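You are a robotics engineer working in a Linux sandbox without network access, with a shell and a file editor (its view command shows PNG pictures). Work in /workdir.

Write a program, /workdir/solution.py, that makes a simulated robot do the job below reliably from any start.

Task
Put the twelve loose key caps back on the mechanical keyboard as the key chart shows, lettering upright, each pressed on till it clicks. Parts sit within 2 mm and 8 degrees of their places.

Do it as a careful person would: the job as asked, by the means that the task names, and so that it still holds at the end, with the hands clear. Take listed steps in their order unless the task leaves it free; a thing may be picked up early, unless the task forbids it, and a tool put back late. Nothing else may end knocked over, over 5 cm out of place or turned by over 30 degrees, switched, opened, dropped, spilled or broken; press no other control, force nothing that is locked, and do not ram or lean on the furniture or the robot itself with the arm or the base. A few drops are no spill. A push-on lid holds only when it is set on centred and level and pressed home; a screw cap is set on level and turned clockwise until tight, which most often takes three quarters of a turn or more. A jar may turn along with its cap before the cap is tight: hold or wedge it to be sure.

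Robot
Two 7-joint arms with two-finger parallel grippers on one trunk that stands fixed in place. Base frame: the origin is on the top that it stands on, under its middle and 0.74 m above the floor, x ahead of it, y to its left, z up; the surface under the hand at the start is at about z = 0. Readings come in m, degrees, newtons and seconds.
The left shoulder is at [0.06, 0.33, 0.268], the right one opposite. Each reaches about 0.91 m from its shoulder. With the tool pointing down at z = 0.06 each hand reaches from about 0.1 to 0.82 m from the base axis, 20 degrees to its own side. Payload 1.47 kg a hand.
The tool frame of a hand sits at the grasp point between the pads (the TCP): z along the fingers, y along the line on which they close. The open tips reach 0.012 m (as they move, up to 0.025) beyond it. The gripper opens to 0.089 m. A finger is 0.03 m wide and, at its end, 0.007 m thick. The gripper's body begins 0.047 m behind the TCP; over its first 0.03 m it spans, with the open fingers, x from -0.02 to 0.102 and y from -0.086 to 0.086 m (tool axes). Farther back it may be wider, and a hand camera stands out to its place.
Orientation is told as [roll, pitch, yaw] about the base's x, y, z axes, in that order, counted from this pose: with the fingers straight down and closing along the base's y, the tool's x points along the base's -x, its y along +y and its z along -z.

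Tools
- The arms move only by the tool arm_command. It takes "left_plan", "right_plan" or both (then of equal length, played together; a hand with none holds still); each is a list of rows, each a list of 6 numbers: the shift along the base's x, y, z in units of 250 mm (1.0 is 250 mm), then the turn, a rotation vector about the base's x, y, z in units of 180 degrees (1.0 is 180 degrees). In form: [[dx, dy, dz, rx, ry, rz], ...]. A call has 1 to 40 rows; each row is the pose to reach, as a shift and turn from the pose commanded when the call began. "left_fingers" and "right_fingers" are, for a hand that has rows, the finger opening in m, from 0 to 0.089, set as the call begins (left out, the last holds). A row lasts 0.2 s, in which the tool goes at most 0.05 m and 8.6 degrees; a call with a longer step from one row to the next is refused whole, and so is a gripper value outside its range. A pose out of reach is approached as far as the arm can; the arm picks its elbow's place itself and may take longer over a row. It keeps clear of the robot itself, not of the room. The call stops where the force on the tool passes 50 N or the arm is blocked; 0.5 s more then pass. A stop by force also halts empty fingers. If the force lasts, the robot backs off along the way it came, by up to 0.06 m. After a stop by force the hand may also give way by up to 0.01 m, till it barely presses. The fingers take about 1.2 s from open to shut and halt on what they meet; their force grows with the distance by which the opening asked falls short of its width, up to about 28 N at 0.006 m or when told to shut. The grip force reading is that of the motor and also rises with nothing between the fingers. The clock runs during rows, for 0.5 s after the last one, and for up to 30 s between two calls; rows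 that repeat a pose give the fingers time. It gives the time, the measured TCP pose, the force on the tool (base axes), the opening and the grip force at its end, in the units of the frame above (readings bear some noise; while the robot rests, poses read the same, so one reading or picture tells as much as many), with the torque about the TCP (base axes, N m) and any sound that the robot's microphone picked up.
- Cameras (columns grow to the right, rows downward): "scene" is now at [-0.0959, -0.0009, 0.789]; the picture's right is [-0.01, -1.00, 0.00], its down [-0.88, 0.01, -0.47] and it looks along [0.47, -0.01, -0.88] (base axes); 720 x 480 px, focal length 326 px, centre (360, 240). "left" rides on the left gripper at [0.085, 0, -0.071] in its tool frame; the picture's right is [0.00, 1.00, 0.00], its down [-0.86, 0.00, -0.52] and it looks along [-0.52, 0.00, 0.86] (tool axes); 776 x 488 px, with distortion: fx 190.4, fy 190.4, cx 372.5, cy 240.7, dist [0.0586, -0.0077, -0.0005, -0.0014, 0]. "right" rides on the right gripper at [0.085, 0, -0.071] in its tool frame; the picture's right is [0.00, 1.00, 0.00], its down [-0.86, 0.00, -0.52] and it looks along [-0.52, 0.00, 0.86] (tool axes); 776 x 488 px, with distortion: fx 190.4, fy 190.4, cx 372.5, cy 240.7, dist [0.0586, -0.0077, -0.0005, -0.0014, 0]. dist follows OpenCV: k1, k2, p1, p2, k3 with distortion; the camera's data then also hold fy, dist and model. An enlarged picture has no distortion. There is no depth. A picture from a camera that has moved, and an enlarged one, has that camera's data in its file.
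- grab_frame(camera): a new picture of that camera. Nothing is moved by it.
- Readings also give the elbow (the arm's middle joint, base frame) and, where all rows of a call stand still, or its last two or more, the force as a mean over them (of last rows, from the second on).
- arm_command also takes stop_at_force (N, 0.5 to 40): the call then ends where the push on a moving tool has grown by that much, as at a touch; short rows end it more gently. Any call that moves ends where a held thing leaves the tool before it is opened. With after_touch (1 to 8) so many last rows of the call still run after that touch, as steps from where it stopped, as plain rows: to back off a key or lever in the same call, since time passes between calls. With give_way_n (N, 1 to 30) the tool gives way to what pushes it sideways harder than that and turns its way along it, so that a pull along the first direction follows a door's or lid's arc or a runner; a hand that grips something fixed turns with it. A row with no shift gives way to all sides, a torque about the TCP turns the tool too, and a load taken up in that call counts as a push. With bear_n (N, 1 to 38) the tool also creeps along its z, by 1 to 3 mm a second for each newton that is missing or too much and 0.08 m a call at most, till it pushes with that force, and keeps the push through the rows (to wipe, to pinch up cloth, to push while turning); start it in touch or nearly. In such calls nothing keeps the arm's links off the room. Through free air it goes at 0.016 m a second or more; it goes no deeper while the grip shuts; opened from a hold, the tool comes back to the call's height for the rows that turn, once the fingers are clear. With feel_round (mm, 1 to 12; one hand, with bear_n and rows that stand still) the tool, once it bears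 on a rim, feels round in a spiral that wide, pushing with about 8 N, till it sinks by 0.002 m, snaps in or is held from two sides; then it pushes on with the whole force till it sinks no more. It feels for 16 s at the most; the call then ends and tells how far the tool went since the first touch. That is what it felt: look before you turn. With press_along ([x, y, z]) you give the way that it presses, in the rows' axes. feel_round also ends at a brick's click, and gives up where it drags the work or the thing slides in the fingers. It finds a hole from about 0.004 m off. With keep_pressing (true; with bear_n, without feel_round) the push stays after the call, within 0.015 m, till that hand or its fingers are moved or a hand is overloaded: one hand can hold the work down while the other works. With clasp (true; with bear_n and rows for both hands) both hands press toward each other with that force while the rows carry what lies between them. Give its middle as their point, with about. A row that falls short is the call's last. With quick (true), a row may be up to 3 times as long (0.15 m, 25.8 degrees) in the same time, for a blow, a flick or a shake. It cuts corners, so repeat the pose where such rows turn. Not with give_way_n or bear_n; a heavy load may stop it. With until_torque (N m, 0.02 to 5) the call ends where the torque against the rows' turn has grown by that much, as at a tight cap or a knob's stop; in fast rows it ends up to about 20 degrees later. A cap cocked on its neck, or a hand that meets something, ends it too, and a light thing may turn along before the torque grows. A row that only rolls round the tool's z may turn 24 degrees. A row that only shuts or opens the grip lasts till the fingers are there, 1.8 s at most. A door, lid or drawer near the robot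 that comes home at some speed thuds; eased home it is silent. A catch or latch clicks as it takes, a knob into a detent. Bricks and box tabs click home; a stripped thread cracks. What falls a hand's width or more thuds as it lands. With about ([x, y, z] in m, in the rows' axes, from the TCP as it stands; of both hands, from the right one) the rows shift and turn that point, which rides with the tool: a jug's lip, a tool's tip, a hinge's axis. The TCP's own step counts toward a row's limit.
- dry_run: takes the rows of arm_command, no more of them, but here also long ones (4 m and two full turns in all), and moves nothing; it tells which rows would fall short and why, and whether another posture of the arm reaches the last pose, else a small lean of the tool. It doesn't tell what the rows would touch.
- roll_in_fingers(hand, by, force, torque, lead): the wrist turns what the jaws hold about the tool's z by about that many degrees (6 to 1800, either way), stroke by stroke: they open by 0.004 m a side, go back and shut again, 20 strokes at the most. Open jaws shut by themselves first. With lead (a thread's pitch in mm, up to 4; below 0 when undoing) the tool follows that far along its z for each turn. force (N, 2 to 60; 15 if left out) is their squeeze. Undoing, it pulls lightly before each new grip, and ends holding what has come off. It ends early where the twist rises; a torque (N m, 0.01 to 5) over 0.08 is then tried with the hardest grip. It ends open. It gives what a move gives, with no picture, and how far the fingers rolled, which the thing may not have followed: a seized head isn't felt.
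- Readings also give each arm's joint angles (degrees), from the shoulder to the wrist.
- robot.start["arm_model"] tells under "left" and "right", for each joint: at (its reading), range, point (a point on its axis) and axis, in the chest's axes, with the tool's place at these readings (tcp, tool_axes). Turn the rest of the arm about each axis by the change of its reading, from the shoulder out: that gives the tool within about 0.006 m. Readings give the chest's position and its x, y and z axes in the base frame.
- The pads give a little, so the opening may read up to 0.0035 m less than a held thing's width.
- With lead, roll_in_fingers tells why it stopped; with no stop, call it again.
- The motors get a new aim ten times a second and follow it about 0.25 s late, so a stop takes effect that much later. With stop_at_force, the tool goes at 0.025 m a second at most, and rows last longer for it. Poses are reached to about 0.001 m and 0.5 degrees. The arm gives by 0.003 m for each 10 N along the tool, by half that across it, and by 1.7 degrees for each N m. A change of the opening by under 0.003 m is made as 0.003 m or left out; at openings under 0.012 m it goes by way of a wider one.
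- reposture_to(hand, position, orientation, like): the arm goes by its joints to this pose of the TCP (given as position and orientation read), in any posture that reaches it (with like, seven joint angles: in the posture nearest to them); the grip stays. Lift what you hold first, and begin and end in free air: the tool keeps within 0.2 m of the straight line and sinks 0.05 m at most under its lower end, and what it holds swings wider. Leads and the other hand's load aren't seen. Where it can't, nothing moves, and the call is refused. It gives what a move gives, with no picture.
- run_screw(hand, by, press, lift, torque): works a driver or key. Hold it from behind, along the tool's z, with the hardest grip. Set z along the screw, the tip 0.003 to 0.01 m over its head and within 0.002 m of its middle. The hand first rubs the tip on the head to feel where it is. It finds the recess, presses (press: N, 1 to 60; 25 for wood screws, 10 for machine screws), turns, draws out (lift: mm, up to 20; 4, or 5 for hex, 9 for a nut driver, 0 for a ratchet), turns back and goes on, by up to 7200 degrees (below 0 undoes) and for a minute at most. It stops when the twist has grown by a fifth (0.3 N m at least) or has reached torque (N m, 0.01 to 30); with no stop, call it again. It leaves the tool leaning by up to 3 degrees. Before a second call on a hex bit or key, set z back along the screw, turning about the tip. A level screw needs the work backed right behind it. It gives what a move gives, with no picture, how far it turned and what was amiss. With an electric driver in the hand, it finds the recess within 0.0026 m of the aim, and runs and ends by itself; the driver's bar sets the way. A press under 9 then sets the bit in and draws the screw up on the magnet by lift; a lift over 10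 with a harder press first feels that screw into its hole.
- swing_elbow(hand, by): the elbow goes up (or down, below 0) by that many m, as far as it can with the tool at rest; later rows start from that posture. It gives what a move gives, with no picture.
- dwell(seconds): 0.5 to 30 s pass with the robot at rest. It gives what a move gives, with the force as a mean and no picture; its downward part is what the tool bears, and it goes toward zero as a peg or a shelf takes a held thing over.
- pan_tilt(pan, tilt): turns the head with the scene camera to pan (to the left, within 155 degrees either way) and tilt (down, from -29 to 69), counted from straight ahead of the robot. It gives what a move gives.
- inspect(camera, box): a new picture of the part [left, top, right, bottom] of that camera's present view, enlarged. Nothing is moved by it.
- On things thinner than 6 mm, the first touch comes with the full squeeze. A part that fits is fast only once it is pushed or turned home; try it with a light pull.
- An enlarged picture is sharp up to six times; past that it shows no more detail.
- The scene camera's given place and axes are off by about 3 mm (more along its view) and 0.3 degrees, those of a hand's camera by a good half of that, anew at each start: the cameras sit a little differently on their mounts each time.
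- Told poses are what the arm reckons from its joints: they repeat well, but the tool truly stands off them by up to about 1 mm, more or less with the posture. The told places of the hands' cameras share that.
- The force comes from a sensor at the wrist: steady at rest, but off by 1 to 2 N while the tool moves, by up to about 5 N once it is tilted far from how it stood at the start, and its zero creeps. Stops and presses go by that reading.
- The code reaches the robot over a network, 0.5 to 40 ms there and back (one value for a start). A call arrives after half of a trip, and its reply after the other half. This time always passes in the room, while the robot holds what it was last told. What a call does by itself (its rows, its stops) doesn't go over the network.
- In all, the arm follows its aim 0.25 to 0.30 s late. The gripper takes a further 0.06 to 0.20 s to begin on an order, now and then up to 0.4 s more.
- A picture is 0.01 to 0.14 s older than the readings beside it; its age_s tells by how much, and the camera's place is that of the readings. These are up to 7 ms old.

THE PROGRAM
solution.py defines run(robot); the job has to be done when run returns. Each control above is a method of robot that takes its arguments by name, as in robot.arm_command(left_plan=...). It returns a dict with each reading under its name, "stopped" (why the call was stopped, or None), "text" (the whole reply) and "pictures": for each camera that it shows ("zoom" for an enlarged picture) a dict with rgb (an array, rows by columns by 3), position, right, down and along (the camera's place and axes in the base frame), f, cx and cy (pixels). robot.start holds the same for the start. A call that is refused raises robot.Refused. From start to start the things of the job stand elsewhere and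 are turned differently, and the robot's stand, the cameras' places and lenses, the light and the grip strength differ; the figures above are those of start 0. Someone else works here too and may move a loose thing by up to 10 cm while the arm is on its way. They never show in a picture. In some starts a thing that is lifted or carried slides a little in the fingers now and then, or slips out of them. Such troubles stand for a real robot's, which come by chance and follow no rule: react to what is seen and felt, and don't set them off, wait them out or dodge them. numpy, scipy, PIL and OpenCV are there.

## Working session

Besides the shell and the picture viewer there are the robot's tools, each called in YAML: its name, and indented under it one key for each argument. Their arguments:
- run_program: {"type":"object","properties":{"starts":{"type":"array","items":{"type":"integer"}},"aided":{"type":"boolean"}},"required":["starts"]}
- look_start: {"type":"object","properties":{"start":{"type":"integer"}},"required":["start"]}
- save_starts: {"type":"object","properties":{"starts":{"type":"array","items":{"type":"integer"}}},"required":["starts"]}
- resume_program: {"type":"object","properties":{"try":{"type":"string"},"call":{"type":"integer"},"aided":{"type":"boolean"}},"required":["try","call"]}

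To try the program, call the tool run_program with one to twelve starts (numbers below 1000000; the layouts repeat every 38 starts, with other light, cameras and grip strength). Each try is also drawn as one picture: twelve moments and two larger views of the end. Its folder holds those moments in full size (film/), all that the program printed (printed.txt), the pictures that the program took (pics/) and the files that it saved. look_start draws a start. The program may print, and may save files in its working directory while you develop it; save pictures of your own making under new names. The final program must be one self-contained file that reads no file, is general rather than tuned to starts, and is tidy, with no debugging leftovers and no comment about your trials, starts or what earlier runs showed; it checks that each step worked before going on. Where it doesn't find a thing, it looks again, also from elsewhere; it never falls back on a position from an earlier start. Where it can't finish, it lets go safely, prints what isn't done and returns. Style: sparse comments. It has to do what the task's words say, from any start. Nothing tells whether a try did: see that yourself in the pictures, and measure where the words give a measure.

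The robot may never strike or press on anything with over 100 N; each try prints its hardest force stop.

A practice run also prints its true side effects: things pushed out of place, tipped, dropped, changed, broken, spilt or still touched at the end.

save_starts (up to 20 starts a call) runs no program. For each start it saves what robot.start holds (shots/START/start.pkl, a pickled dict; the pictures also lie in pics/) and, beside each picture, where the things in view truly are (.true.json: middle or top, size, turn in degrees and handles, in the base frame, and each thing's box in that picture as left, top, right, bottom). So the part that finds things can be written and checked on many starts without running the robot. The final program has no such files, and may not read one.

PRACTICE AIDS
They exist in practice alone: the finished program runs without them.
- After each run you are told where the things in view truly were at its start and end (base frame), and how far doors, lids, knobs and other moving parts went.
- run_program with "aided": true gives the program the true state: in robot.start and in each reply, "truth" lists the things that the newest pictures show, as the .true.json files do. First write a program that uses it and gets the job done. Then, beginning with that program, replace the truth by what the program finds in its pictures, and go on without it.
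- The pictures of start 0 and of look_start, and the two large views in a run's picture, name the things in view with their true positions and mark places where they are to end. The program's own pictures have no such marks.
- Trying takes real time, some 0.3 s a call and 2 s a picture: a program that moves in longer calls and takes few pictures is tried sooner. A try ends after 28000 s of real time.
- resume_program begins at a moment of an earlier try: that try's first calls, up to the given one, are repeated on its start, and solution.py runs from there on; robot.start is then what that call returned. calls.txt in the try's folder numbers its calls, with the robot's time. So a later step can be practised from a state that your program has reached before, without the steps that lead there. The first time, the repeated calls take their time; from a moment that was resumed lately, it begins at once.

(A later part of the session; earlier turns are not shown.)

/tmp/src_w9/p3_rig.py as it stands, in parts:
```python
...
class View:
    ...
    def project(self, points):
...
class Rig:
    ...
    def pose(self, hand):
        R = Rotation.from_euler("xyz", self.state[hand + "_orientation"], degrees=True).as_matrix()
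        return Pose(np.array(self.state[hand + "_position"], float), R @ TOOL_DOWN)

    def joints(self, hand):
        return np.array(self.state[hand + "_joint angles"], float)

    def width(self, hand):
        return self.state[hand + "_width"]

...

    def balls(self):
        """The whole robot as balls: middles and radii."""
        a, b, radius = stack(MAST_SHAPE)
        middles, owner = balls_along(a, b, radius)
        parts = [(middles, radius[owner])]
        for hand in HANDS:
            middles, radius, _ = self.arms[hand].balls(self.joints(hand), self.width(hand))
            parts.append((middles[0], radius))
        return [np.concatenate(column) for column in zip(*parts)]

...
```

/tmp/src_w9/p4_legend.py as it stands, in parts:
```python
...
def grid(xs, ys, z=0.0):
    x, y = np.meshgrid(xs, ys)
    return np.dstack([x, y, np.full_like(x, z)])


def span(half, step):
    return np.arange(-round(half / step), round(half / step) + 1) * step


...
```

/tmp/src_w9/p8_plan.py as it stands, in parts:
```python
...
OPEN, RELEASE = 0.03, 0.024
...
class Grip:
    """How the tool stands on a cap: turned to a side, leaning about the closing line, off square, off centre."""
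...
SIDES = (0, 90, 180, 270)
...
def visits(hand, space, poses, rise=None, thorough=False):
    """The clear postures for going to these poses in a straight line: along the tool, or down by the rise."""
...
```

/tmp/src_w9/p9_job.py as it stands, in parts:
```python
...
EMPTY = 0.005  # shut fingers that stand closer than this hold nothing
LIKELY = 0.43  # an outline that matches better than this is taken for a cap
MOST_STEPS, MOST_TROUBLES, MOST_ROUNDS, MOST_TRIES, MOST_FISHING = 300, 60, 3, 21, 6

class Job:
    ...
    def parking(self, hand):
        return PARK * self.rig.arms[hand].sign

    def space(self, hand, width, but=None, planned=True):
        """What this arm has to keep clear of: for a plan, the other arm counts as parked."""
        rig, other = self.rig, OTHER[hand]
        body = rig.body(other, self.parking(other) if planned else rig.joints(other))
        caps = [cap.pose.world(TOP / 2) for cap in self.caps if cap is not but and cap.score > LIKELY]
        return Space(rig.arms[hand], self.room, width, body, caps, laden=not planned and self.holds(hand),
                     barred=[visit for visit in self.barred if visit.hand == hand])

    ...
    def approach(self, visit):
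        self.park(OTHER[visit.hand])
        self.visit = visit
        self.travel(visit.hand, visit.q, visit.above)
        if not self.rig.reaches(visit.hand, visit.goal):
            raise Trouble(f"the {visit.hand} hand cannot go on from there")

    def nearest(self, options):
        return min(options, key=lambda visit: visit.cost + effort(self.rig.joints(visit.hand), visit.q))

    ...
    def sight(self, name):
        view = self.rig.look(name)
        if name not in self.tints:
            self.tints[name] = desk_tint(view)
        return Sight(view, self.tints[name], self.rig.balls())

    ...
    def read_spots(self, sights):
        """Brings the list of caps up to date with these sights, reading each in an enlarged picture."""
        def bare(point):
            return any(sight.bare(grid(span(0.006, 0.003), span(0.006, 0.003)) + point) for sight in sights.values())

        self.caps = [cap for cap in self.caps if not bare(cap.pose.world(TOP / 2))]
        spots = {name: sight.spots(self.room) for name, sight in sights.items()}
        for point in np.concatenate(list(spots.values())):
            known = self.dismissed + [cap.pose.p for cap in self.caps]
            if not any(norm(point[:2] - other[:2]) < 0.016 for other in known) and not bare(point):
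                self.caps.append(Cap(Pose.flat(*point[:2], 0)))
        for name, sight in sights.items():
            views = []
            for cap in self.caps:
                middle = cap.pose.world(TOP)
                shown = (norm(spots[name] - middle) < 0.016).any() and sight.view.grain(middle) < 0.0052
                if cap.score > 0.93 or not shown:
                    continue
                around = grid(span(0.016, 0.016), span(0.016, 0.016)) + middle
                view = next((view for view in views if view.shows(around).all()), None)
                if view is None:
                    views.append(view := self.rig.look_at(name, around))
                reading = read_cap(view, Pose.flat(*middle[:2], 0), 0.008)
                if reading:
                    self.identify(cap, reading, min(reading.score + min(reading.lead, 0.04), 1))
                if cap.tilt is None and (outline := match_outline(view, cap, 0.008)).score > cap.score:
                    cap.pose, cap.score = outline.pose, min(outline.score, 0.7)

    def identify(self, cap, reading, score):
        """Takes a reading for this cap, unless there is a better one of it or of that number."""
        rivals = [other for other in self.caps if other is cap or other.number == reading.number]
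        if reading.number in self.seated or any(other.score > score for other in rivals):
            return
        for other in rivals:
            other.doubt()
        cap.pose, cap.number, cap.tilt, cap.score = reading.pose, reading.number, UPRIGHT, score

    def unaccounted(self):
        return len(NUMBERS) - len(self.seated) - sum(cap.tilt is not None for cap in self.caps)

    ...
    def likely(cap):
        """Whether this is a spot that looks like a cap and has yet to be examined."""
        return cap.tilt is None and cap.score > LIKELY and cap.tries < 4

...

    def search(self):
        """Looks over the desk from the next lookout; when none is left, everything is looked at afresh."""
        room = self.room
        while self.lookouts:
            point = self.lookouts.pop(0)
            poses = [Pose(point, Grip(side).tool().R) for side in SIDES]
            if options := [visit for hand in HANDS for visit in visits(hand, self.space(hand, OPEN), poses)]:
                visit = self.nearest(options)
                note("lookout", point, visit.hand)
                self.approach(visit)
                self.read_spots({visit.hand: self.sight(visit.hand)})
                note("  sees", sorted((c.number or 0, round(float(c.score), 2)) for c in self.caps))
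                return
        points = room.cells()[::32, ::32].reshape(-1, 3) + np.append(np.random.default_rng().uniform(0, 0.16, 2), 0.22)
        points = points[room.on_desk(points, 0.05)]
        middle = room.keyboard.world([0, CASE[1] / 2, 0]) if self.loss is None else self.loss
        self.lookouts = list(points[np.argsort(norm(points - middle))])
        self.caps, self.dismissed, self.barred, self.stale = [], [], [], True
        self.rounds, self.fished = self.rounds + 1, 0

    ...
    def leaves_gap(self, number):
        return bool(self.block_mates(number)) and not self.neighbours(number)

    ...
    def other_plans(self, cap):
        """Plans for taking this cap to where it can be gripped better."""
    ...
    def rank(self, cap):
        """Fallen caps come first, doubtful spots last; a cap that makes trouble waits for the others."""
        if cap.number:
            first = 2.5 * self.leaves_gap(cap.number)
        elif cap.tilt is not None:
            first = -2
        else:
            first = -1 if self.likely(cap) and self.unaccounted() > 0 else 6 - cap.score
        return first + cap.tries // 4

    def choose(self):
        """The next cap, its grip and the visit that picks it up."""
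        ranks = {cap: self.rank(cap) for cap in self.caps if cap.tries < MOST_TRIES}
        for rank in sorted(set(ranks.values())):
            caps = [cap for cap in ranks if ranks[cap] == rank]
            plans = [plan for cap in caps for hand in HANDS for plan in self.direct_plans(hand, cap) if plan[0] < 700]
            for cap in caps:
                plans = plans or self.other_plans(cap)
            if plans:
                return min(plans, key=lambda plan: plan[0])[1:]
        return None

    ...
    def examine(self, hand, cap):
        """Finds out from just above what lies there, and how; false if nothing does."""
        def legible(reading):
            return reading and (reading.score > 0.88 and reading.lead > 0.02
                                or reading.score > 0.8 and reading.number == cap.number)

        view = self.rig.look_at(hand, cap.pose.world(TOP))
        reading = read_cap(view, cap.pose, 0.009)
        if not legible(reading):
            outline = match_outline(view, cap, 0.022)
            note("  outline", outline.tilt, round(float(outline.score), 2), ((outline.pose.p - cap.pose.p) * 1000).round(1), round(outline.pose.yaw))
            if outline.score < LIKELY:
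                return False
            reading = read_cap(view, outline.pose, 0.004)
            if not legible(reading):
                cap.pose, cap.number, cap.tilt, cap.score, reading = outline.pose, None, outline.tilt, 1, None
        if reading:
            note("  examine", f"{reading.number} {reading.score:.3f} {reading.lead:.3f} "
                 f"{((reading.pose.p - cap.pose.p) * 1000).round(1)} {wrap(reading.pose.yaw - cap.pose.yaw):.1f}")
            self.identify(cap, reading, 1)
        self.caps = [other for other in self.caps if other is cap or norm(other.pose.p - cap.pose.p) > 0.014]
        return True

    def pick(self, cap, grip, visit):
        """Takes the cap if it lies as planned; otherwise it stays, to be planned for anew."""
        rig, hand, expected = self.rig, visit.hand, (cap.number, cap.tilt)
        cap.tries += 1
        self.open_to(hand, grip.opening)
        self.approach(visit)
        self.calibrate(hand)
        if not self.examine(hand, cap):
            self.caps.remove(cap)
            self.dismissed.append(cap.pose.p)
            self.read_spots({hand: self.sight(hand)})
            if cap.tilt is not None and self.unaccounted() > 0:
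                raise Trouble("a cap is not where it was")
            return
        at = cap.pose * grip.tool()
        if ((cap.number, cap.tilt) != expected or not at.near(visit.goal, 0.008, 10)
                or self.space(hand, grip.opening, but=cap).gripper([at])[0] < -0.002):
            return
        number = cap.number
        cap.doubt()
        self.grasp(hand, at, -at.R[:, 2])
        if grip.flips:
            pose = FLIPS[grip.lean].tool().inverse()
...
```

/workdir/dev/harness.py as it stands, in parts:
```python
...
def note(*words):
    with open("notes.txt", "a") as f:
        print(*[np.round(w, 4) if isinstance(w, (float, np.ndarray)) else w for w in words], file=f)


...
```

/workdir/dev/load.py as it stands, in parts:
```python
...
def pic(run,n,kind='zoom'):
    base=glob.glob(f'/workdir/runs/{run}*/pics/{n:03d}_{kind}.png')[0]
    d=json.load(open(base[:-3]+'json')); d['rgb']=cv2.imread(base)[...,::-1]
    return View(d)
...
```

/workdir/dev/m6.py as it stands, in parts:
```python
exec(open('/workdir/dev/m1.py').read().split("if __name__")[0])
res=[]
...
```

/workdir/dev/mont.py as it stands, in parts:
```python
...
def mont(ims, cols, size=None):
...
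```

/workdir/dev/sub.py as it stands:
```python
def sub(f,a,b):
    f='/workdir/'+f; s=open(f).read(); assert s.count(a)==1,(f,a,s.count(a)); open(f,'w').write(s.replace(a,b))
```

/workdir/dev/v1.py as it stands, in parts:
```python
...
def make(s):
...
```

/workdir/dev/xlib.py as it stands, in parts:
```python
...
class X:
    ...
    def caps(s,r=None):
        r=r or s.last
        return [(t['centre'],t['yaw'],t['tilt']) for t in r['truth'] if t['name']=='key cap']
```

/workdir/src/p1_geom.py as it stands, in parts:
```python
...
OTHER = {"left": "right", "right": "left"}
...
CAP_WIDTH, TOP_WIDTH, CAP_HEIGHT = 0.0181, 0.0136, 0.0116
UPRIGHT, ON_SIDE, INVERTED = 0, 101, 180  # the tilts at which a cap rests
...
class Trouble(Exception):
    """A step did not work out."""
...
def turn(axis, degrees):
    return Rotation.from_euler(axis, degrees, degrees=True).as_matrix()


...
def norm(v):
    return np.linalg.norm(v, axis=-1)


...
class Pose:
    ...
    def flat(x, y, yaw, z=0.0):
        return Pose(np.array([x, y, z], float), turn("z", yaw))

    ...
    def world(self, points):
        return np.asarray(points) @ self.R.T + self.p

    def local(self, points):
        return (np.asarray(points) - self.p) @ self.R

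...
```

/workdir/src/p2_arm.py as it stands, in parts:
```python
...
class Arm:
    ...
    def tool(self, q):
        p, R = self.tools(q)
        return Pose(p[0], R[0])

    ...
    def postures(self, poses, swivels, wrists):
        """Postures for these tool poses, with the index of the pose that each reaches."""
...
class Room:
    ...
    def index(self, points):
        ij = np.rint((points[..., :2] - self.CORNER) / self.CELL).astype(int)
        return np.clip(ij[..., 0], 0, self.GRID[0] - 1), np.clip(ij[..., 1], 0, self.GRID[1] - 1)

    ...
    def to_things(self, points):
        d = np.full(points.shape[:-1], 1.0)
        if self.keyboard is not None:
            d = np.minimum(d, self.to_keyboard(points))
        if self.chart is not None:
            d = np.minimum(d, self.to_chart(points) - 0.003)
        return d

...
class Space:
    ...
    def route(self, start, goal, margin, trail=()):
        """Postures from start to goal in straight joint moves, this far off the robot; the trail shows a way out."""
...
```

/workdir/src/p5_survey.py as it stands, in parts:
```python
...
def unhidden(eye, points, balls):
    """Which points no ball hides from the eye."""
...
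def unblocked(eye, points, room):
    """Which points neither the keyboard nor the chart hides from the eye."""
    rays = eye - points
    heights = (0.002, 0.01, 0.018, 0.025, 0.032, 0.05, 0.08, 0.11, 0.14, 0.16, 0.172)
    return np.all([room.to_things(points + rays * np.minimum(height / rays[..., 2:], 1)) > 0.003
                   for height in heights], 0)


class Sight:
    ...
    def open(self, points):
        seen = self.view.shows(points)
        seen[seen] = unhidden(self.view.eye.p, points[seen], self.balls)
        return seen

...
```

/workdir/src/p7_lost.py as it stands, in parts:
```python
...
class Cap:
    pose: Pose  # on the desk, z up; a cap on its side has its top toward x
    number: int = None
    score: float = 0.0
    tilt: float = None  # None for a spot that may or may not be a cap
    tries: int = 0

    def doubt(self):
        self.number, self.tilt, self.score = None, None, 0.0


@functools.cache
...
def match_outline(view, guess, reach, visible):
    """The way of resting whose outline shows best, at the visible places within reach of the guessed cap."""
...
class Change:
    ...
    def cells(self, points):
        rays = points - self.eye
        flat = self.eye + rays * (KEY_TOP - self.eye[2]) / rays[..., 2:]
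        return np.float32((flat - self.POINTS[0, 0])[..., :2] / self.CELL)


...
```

View /tmp/a.png

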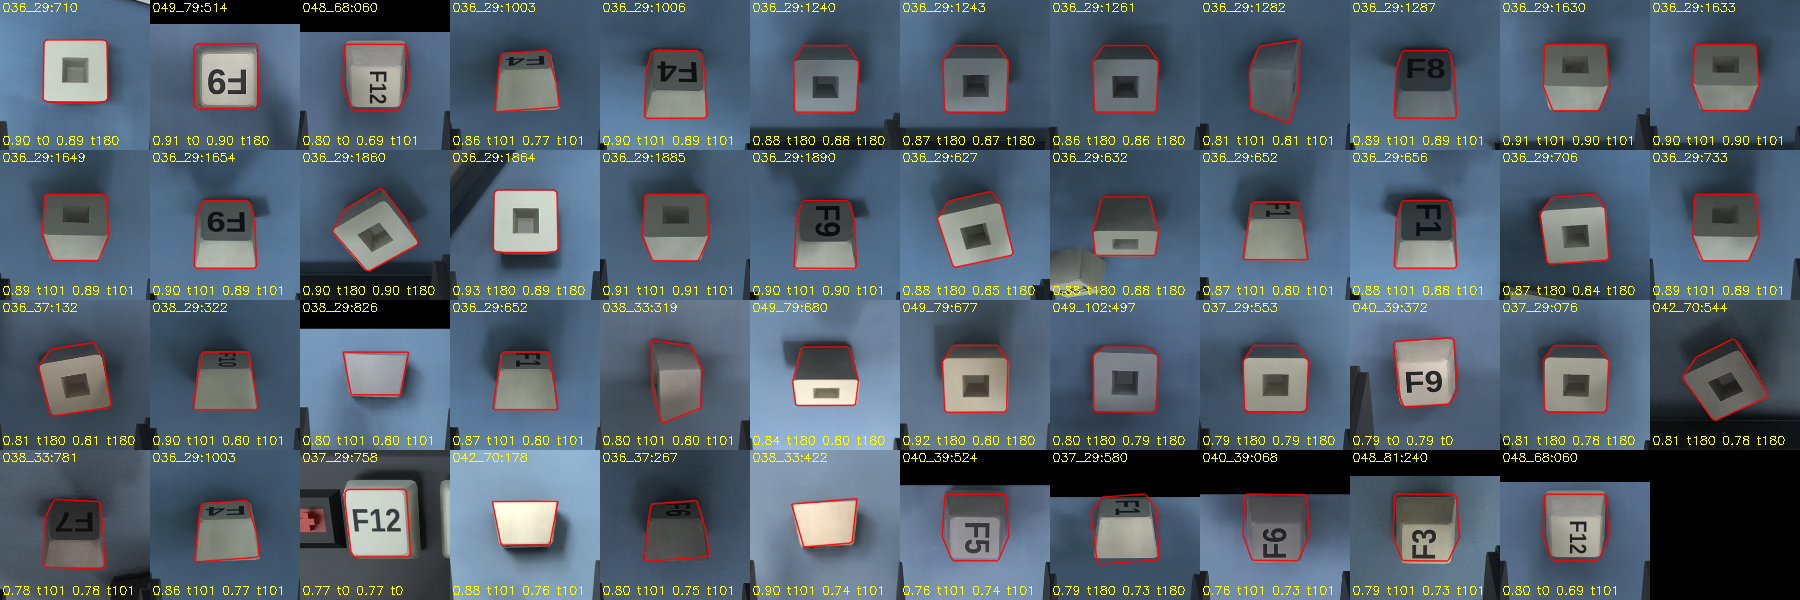

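```bash
cd /workdir && python3 - <<'E'
exec(open('dev/sub.py').read())
J='src/p9_job.py'
sub('src/p7_lost.py','''    tries: int = 0

    def doubt(self):
        self.number, self.tilt, self.score = None, None, 0.0
''','''    tries: int = 0
    located: bool = False  # just seen from above, so it can be gripped from where it does not show

    def doubt(self):
        self.number, self.tilt, self.score = None, None, 0.6
''')
sub(J,'''LIKELY = 0.43  # an outline that matches better than this is taken for a cap
''','''POSSIBLE, LIKELY = 0.45, 0.55  # an outline that matches better than this is looked over, or taken for a cap
''')
sub('src/p3_rig.py','''    def balls(self):
        """The whole robot as balls: middles and radii."""
''','''    def balls(self, postures=None):
        """The whole robot as balls, as it stands or with the arms in these postures: middles and radii."""
''')
sub('src/p3_rig.py','''            middles, radius, _ = self.arms[hand].balls(self.joints(hand), self.width(hand))
''','''            middles, radius, _ = self.arms[hand].balls(postures[hand] if postures else self.joints(hand), self.width(hand))
''')
sub('src/p3_rig.py','''            middles, radius, _ = self.arms[hand].balls(postures[hand] if postures else self.joints(hand), self.width(hand))
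''','''            q = postures[hand] if postures else self.joints(hand)
            middles, radius, _ = self.arms[hand].balls(q, self.width(hand))
''')
sub(J,'(outline := match_outline(view, cap, 0.008))','(outline := self.outline(view, cap, 0.008))')
sub(J,'outline = match_outline(view, cap, 0.022)','outline = self.outline(view, cap, 0.022)')
sub(J,'''    def identify(self, cap, reading, score):''','''    def outline(self, view, cap, reach):
        middles, radius = self.rig.balls()
        eye, fingers = view.eye.p, (middles[radius < 0.0075], radius[radius < 0.0075])
        return match_outline(view, cap, reach, lambda at: unblocked(eye, at, self.room) & unhidden(eye, at, fingers))

    def identify(self, cap, reading, score):''')
s=open(J).read()
a=s.index('    def search(self):'); b=s.index('        points = room.cells()[::32, ::32]')
s=s[:a]+'''    def look_from_above(self, point):
        """Brings a hand's camera to where it shows this place best; gives the hand, or None if neither gets there."""
        rig, options = self.rig, []
        patch = point + grid(span(0.012, 0.012), span(0.012, 0.012), CAP_HEIGHT / 2)
        eyes = point + grid(span(0.16, 0.08), span(0.16, 0.08), 0.28).reshape(-1, 3)
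        for hand, mount in rig.mounts.items():
            poses = [Pose(eye - R @ mount.p, R) for eye in eyes for R in (Grip(side).tool().R for side in SIDES)]
            poses = [pose for pose in poses if (pose * mount).local(point)[2] > 0.75 * norm(pose.p - point) + 0.04]
            for visit in visits(hand, self.space(hand, OPEN), poses):
                eye = visit.above.world(mount.p)
                balls = rig.balls({hand: visit.q, OTHER[hand]: self.parking(OTHER[hand])})
                shown = (unblocked(eye, patch, self.room) & unhidden(eye, patch, balls)).mean()
                if shown > 0.3 and visit.cost < 400:
                    visit.cost += 1000 * (1 - shown) + 4000 * norm(eye - point)
                    options.append(visit)
        if not options:
            return None
        visit = self.nearest(options)
        note("lookout", point, visit.hand, visit.above.p, visit.q.round(), round(visit.cost))
        self.approach(visit)
        return visit.hand

    def look_over(self, cap):
        """Examines a cap from above; a place where none shows is given up."""
        cap.tries += 1
        hand = self.look_from_above(cap.pose.p)
        cap.located = bool(hand) and self.examine(hand, cap)
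        if not cap.located:
            self.caps.remove(cap)
            self.dismissed.append(cap.pose.p)
            if hand:
                self.read_spots({hand: self.sight(hand)})
            if cap.tilt is not None and self.unaccounted() > 0:
                raise Trouble("a cap is not where it was")

    def search(self):
        """Looks over the doubtful spots, then the whole desk; when nothing is left, everything is looked at afresh."""
        room = self.room
        doubtful = [cap for cap in self.caps if cap.tilt is None and cap.score > POSSIBLE and cap.tries < MOST_TRIES]
        if doubtful and self.unaccounted() > 0:
            return self.look_over(max(doubtful, key=lambda cap: cap.score))
        while self.lookouts and self.unaccounted() > 0:
            if hand := self.look_from_above(self.lookouts.pop(0)):
                self.read_spots({hand: self.sight(hand)})
                note("  sees", sorted((c.number or 0, round(float(c.score), 2)) for c in self.caps))
                return None
'''+s[b:]
open(J,'w').write(s)
sub(J,'''        points = room.cells()[::32, ::32].reshape(-1, 3) + np.append(np.random.default_rng().uniform(0, 0.16, 2), 0.22)
''','''        points = room.cells()[::40, ::40].reshape(-1, 3) + np.append(np.random.default_rng().uniform(0, 0.2, 2), 0)
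''')
sub(J,'''        """Fallen caps come first, doubtful spots last; a cap that makes trouble waits for the others."""
        if cap.number:
            first = 2.5 * self.leaves_gap(cap.number)
        elif cap.tilt is not None:
            first = -2
        else:
            first = -1 if self.likely(cap) and self.unaccounted() > 0 else 6 - cap.score
        return first + cap.tries // 4
''','''        """Fallen caps come first, then likely spots; a cap that makes trouble waits for the others."""
        first = 2.5 * self.leaves_gap(cap.number) if cap.number else -1 if cap.tilt is None else -2
        return first + cap.tries // 4
''')
sub(J,'''        ranks = {cap: self.rank(cap) for cap in self.caps if cap.tries < MOST_TRIES}
''','''        ranks = {cap: self.rank(cap) for cap in self.caps
                 if cap.tilt is not None and cap.tries < MOST_TRIES or self.likely(cap) and self.unaccounted() > 0}
''')
sub(J,'''        if not self.examine(hand, cap):
            self.caps.remove(cap)
            self.dismissed.append(cap.pose.p)
            self.read_spots({hand: self.sight(hand)})
            if cap.tilt is not None and self.unaccounted() > 0:
                raise Trouble("a cap is not where it was")
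            return
''','''        located, cap.located = cap.located, False
        if not self.examine(hand, cap) and not located:
            self.look_over(cap)
            return
''')
E
grep -n "return None\|return self.look_over\|return self\.\(press\|confirm\)" src/p9_job.py; cat dev/harness.py | head -120
```

```text
222:            return None
246:            return self.look_over(max(doubtful, key=lambda cap: cap.score))
251:                return None
332:        return None
430:            return self.press_home(hand, number)
443:            return None
540:                return self.confirm(hand, hold.number) if clicked else self.press_home(hand, hold.number)


# ======== practice harness
import pickle, base64, zlib, time
np.set_printoptions(precision=4, suppress=True, linewidth=250)
CALLS = [0]; SERIAL = [0]


def note(*words):
    with open("notes.txt", "a") as f:
        print(*[np.round(w, 4) if isinstance(w, (float, np.ndarray)) else w for w in words], file=f)


class Counting:
    def __init__(self, robot):
        self._r, self.start, self.Refused = robot, robot.start, robot.Refused

    def __getattr__(self, name):
        f = getattr(self._r, name)

        def call(**k):
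            r = f(**k)
            CALLS[0] += 1
            if name in ("arm_command", "reposture_to"):
                h = k.get("hand") or ("left" if "left_plan" in k else "right")
                with open("moves.txt", "a") as log:
                    print(CALLS[0], r["t"], name[:3], h[0], (np.array(k[h + "_plan"][-1][:3]) * 250).round(1) if name == "arm_command" else "", "at", np.array(r[h + "_position"]),
                          np.array(r[h + "_orientation"]), "F", np.array(r[h + "_force"]), "w", r[h + "_width"], np.round(r[h + "_joint angles"]).astype(int), r.get("heard") or "", (r["stopped"] or "")[:200], file=log)
            if name == "grab_frame" and r.get("truth"):
                dump("truth.pkl", (CALLS[0], k["camera"], r["truth"]))
            return r
        return call


def freeze(x, memo):
    if type(x).__name__ in globals() and type(x) is globals()[type(x).__name__] and hasattr(x, "__dict__") and not isinstance(x, dict):
        if id(x) not in memo:
            memo[id(x)] = d = {"__class__": type(x).__name__}
            d.update({k: freeze(v, memo) for k, v in x.__dict__.items() if k not in ("robot", "gray", "shapes") and not (k == "rgb" and not KEEP_RGB[0])})
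        return memo[id(x)]
    if type(x) is dict:
        return {k: freeze(v, memo) for k, v in x.items() if k not in ("pictures", "truth")}
    if type(x) in (list, tuple):
        return type(x)(freeze(v, memo) for v in x)
    return x


def thaw(x, memo):
    if type(x) is dict and "__class__" in x:
        if id(x) not in memo:
            memo[id(x)] = o = object.__new__(globals()[x["__class__"]])
            o.__dict__.update({k: thaw(v, memo) for k, v in x.items() if k != "__class__"})
            if x["__class__"] == "Arm":
                o.shapes = {}
        return memo[id(x)]
    if type(x) is dict:
        return {k: thaw(v, memo) for k, v in x.items()}
    if type(x) in (list, tuple):
        return type(x)(thaw(v, memo) for v in x)
    return x


KEEP_RGB = [False]


def dump(name, x, rgb=False):
    KEEP_RGB[0] = rgb
    with open(name, "ab") as f:
        pickle.dump(zlib.compress(pickle.dumps(freeze(x, {})), 1), f)


_placed, _read_cap, _step, _reposture, _back_off = Rig.placed, read_cap, Job.step, Rig.reposture, Job.back_off


def placed(self, name, view):
    SERIAL[0] += 1
    view.serial, view.call, view.name = SERIAL[0], CALLS[0], name
    view = _placed(self, name, view)
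    dump("views.pkl", view)
    return view


def read_cap(view, guess, reach=0.005):
    r = _read_cap(view, guess, reach)
    dump("reads.pkl", (view, guess, reach, r))
    return r


def step(self):
    note("@", CALLS[0], "t", self.rig.state["t"])
    dump("states.pkl", (CALLS[0], self))
    return _step(self)


def back_off(self):
    note("@", CALLS[0], "t", self.rig.state["t"], "back off")
    dump("states.pkl", (CALLS[0], self))
    return _back_off(self)


def reposture(self, hand, q, goal=None, splits=2):
    if splits < 2:
        note("  SPLIT @", CALLS[0], splits, hand, self.joints(hand).round().tolist(), q.round().tolist())
    return _reposture(self, hand, q, goal, splits)


Rig.placed, Job.step, Rig.reposture, Job.back_off = placed, step, reposture, back_off
RESUME = None


def run(robot):
    robot = Counting(robot)
    if RESUME:
        CALLS[0], job = thaw(pickle.loads(zlib.decompress(base64.b64decode(RESUME))), {})
        job.rig.robot = robot
        Job.begin = lambda self: None
    else:
        job = Job(robot)
    (experiment if "experiment" in globals() else Job.run)(job)
```

```bash
cd /workdir && python3 - <<'E'
exec(open('dev/sub.py').read())
J='src/p9_job.py'
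sub(J,'''            poses = [pose for pose in poses if (pose * mount).local(point)[2] > 0.75 * norm(pose.p - point) + 0.04]
            for visit in visits(hand, self.space(hand, OPEN), poses):
                eye = visit.above.world(mount.p)
                balls = rig.balls({hand: visit.q, OTHER[hand]: self.parking(OTHER[hand])})
                shown = (unblocked(eye, patch, self.room) & unhidden(eye, patch, balls)).mean()
                if shown > 0.3 and visit.cost < 400:
                    visit.cost += 1000 * (1 - shown) + 4000 * norm(eye - point)
                    options.append(visit)
''','''            for visit in visits(hand, self.space(hand, OPEN), poses):
                eye = visit.above * mount
                if visit.cost > 400 or eye.local(point)[2] < 0.75 * norm(eye.p - point):
                    continue
                balls = rig.balls({hand: visit.q, OTHER[hand]: self.parking(OTHER[hand])})
                shown = (unblocked(eye.p, patch, self.room) & unhidden(eye.p, patch, balls)).mean()
                visit.cost += 1000 * (1 - shown) + 4000 * norm(eye.p - point)
                options += [visit] * (shown > 0.3)
''')
sub(J,'''                options += [visit] * (shown > 0.3)
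''','''                if shown > 0.3:
                    options.append(visit)
''')
E
sed -n 203,262p src/p9_job.py
cat > dev/v5.py <<'E'
# offline: caps lying against the feet and the mast: is there a plan, a route, a lookout?
exec(open('/workdir/dev/v1.py').read().split("if __name__")[0])
s=int(sys.argv[1]); rng=np.random.default_rng(int(sys.argv[2]))
job=make(s); print('keyboard',job.room.keyboard.p)
seen=[]
job.approach=lambda v: seen.append(v)
for name,c,r0 in (('left',(.06,.33),.063),('mast',(0,0),.045),('right',(.06,-.33),.063)):
  for gap in map(float,sys.argv[3:]):
    for az in range(0,360,30):
        p=np.array(c)+(r0+.01+gap/1000)*turn('z',az)[:2,0]
        if job.room.to_things(np.r_[p,.005])<.01: continue
        cap=Cap(Pose.flat(*p,rng.uniform(0,360)),None,1,ON_SIDE); job.caps=[cap]; t=time.time()
        plans=job.other_plans(cap); t1=time.time(); look=job.look_from_above(cap.pose.p); t2=time.time()
        if not plans: print(name,gap,az,p.round(3),'NONE','look',look,'t %.0f %.1f'%(t1-t,t2-t1),flush=True); continue
        cost,_,g,v=min(plans,key=lambda x:x[0])
        sp=job.space(v.hand,g.opening,planned=False); r=sp.route(job.rig.joints(v.hand),v.q,.02) or sp.route(job.rig.joints(v.hand),v.q,.012)
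        print(name,gap,az,p.round(3),len(plans),v.hand[0],(g.side,g.lean,g.skew,g.offset,g.opening),round(cost),'route',r and len(r),'look',look,'t %.0f %.1f %.0f'%(t1-t,t2-t1,time.time()-t2),flush=True)
E
(timeout 560 python3 dev/v5.py 0 1 1 > /tmp/o1 2>&1 &  timeout 560 python3 dev/v5.py 12 2 10 > /tmp/o2 2>&1; wait); cat /tmp/o1 /tmp/o2
```

```text
                                     for name in views if name in before], self.seated)
            note("  stray", self.stray, list(views))

    def look_from_above(self, point):
        """Brings a hand's camera to where it shows this place best; gives the hand, or None if neither gets there."""
        rig, options = self.rig, []
        patch = point + grid(span(0.012, 0.012), span(0.012, 0.012), CAP_HEIGHT / 2)
        eyes = point + grid(span(0.16, 0.08), span(0.16, 0.08), 0.28).reshape(-1, 3)
        for hand, mount in rig.mounts.items():
            poses = [Pose(eye - R @ mount.p, R) for eye in eyes for R in (Grip(side).tool().R for side in SIDES)]
            for visit in visits(hand, self.space(hand, OPEN), poses):
                eye = visit.above * mount
                if visit.cost > 400 or eye.local(point)[2] < 0.75 * norm(eye.p - point):
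                    continue
                balls = rig.balls({hand: visit.q, OTHER[hand]: self.parking(OTHER[hand])})
                shown = (unblocked(eye.p, patch, self.room) & unhidden(eye.p, patch, balls)).mean()
                visit.cost += 1000 * (1 - shown) + 4000 * norm(eye.p - point)
                if shown > 0.3:
                    options.append(visit)
        if not options:
            return None
        visit = self.nearest(options)
        note("lookout", point, visit.hand, visit.above.p, visit.q.round(), round(visit.cost))
        self.approach(visit)
        return visit.hand

    def look_over(self, cap):
        """Examines a cap from above; a place where none shows is given up."""
        cap.tries += 1
        hand = self.look_from_above(cap.pose.p)
        cap.located = bool(hand) and self.examine(hand, cap)
        if not cap.located:
            self.caps.remove(cap)
            self.dismissed.append(cap.pose.p)
            if hand:
                self.read_spots({hand: self.sight(hand)})
            if cap.tilt is not None and self.unaccounted() > 0:
                raise Trouble("a cap is not where it was")

    def search(self):
        """Looks over the doubtful spots, then the whole desk; when nothing is left, everything is looked at afresh."""
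        room = self.room
        doubtful = [cap for cap in self.caps if cap.tilt is None and cap.score > POSSIBLE and cap.tries < MOST_TRIES]
        if doubtful and self.unaccounted() > 0:
            return self.look_over(max(doubtful, key=lambda cap: cap.score))
        while self.lookouts and self.unaccounted() > 0:
            if hand := self.look_from_above(self.lookouts.pop(0)):
                self.read_spots({hand: self.sight(hand)})
                note("  sees", sorted((c.number or 0, round(float(c.score), 2)) for c in self.caps))
                return None
        points = room.cells()[::40, ::40].reshape(-1, 3) + np.append(np.random.default_rng().uniform(0, 0.2, 2), 0)
        points = points[room.on_desk(points, 0.05)]
        middle = room.keyboard.world([0, CASE[1] / 2, 0]) if self.loss is None else self.loss
        self.lookouts = list(points[np.argsort(norm(points - middle))])
        self.caps, self.dismissed, self.barred, self.stale = [], [], [], True
        self.rounds, self.fished = self.rounds + 1, 0

    # -- choosing what to do

    def neighbours(self, number):
keyboard [0.18 0.05 0.  ]
left 1.0 0 [0.134 0.33 ] 41 l (180, 62, 0, 0, 0.08) 560 route 2 look left t 1 0.4 0
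left 1.0 30 [0.124 0.367] 7 l (0, 62, 45, 0, 0.08) 978 route 2 look left t 1 0.3 1
left 1.0 60 [0.097 0.394] NONE look left t 1 0.2
left 1.0 90 [0.06  0.404] NONE look left t 1 0.2
left 1.0 120 [0.023 0.394] 57 l (0, 62, 0, 0, 0.08) 591 route 2 look left t 1 0.3 0
left 1.0 150 [-0.004  0.367] NONE look left t 1 0.3
left 1.0 180 [-0.014  0.33 ] NONE look None t 1 0.3
left 1.0 210 [-0.004  0.293] NONE look left t 1 0.3
left 1.0 240 [0.023 0.266] 1 l (0, 54, 45, 0, 0.08) 1266 route 3 look right t 1 0.3 2
left 1.0 270 [0.06  0.256] 48 l (90, -34, -15, 0.003, 0.05) 603 route 2 look left t 1 0.3 0
left 1.0 300 [0.097 0.266] NONE look right t 1 0.4
left 1.0 330 [0.124 0.293] NONE look left t 1 0.4
mast 1.0 0 [0.056 0.   ] NONE look left t 1 0.5
mast 1.0 30 [0.048 0.028] NONE look right t 1 0.5
mast 1.0 60 [0.028 0.048] NONE look right t 1 0.4
mast 1.0 90 [0.    0.056] NONE look right t 1 0.4
mast 1.0 120 [-0.028  0.048] NONE look left t 1 0.4
mast 1.0 150 [-0.048  0.028] NONE look left t 1 0.5
mast 1.0 180 [-0.056  0.   ] NONE look left t 1 0.4
mast 1.0 210 [-0.048 -0.028] NONE look left t 1 0.4
mast 1.0 240 [-0.028 -0.048] NONE look left t 1 0.4
mast 1.0 270 [-0.    -0.056] NONE look left t 1 0.5
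mast 1.0 300 [ 0.028 -0.048] NONE look left t 1 0.4
mast 1.0 330 [ 0.048 -0.028] NONE look left t 1 0.5
right 1.0 0 [ 0.134 -0.33 ] 47 r (0, 62, 15, 0, 0.08) 667 route 2 look left t 1 0.3 1
right 1.0 30 [ 0.124 -0.293] 109 l (270, -34, 45, 0.003, 0.08) 834 route 2 look left t 1 0.3 0
right 1.0 60 [ 0.097 -0.266] 130 l (270, 54, -30, 0, 0.065) 719 route 3 look left t 1 0.3 0
right 1.0 90 [ 0.06  -0.256] 88 l (180, -34, -15, 0.003, 0.034) 601 route 3 look left t 1 0.3 1
right 1.0 120 [ 0.023 -0.266] 1 r (90, 54, -30, 0, 0.08) 1162 route 10 look left t 1 0.3 3
right 1.0 150 [-0.004 -0.293] NONE look left t 1 0.3
right 1.0 180 [-0.014 -0.33 ] NONE look None t 1 0.2
right 1.0 210 [-0.004 -0.367] NONE look right t 1 0.2
right 1.0 240 [ 0.023 -0.394] NONE look left t 1 0.2
right 1.0 270 [ 0.06  -0.404] NONE look left t 1 0.2
right 1.0 300 [ 0.097 -0.394] NONE look right t 1 0.3
right 1.0 330 [ 0.124 -0.367] 3 r (180, -34, 0, 0.003, 0.08) 862 route 2 look left t 1 0.3 0
keyboard [ 0.23 -0.05  0.  ]
left 10.0 0 [0.143 0.33 ] 377 l (270, 62, 0, 0, 0.065) 472 route 1 look left t 1 0.3 0
left 10.0 30 [0.132 0.372] NONE look left t 1 0.2
left 10.0 60 [0.102 0.402] NONE look right t 1 0.2
left 10.0 90 [0.06  0.413] 19 l (90, 62, 0, 0, 0.034) 387 route 3 look left t 0 0.2 1
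left 10.0 120 [0.019 0.402] 70 l (270, 62, -15, 0, 0.034) 450 route 2 look left t 0 0.2 1
left 10.0 150 [-0.012  0.372] NONE look left t 1 0.3
left 10.0 180 [-0.023  0.33 ] NONE look right t 1 0.3
left 10.0 210 [-0.012  0.288] NONE look left t 1 0.3
left 10.0 240 [0.018 0.258] 350 l (0, -34, -30, 0.003, 0.034) 598 route 5 look right t 1 0.3 1
left 10.0 270 [0.06  0.247] 987 r (180, -34, 30, 0, 0.034) 456 route 2 look left t 2 0.3 1
left 10.0 300 [0.102 0.258] 171 r (90, 54, 0, 0, 0.034) 317 route 3 look right t 0 0.3 0
left 10.0 330 [0.132 0.288] 57 l (270, 62, 0, 0, 0.034) 435 route 1 look right t 0 0.3 0
mast 10.0 0 [0.065 0.   ] NONE look right t 0 0.5
mast 10.0 30 [0.056 0.032] NONE look right t 0 0.5
mast 10.0 60 [0.033 0.056] 30 r (270, 62, -15, 0, 0.05) 557 route 1 look right t 1 0.4 0
mast 10.0 90 [0.    0.065] NONE look right t 0 0.4
mast 10.0 120 [-0.032  0.056] NONE look left t 1 0.4
mast 10.0 150 [-0.056  0.032] NONE look left t 0 0.4
mast 10.0 180 [-0.065  0.   ] NONE look left t 0 0.4
mast 10.0 210 [-0.056 -0.033] NONE look right t 0 0.4
mast 10.0 240 [-0.033 -0.056] NONE look right t 1 1.0
mast 10.0 270 [-0.    -0.065] NONE look left t 1 0.4
mast 10.0 300 [ 0.033 -0.056] 25 l (0, 62, -15, 0, 0.05) 565 route 2 look left t 1 0.5 0
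mast 10.0 330 [ 0.056 -0.033] NONE look left t 0 0.5
right 10.0 0 [ 0.143 -0.33 ] 301 l (270, 54, -15, 0, 0.08) 645 route 2 look right t 1 0.3 0
right 10.0 30 [ 0.132 -0.289] 105 l (270, -24, -30, 0.003, 0.065) 599 route 1 look right t 1 0.4 0
right 10.0 60 [ 0.102 -0.258] 106 l (270, 54, 0, 0, 0.034) 371 route 3 look left t 0 0.4 1
right 10.0 90 [ 0.06  -0.247] 153 l (0, -34, 15, 0, 0.034) 345 route 2 look right t 0 0.3 1
right 10.0 120 [ 0.019 -0.258] 354 r (270, -34, -15, 0.003, 0.034) 497 route 2 look left t 1 0.3 1
right 10.0 150 [-0.012 -0.289] NONE look right t 0 0.3
right 10.0 180 [-0.023 -0.33 ] NONE look left t 0 0.3
right 10.0 210 [-0.012 -0.372] NONE look right t 0 0.3
right 10.0 240 [ 0.018 -0.402] 146 r (180, -34, 0, 0.003, 0.034) 411 route 7 look right t 1 0.2 1
right 10.0 270 [ 0.06  -0.413] 146 r (180, -34, -30, 0, 0.034) 502 route 2 look right t 1 0.3 0
right 10.0 300 [ 0.102 -0.402] 215 r (270, -34, -30, 0, 0.034) 494 route 2 look right t 1 0.3 1
right 10.0 330 [ 0.132 -0.372] 275 r (180, 62, 0, 0, 0.05) 410 route 1 look right t 1 0.3 0
```

```bash
cd /workdir && cat > dev/m7.py <<'E'
exec(open('/workdir/dev/m1.py').read().split("if __name__")[0])
ims=[]
for n in (534,535,769,1358,1392,2482,1751,824,848):
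    v=pic('058_start190',n); im=np.ascontiguousarray(v.rgb[...,::-1])
    a=np.radians(np.arange(0,361,5))
    for r,z,col in eval(sys.argv[1]):
        pts=v.project(np.c_[r*np.cos(a),r*np.sin(a),np.full(len(a),z)])
        cv2.polylines(im,[np.int32(pts.clip(-3000,3000)*16)],False,col,1,cv2.LINE_AA,4)
    for z in (.082,.114):
        pts=v.project(np.array([[.076,.029,z],[.076,-.029,z],[-.096,-.029,z],[-.096,.029,z]]))
        cv2.polylines(im,[np.int32(pts.clip(-3000,3000)*16)],True,(255,255,0),1,cv2.LINE_AA,4)
    cv2.putText(im,f'{n} {v.eye.p.round(2)}',(5,20),0,.6,(0,255,255),2); ims.append(im)
cv2.imwrite('/tmp/a.png',mont(ims,3,(660,415)))
E
python3 dev/m7.py "[(.045,0,(0,0,255)),(.045,.03,(0,255,0))]"
```

```text
(no output)
```

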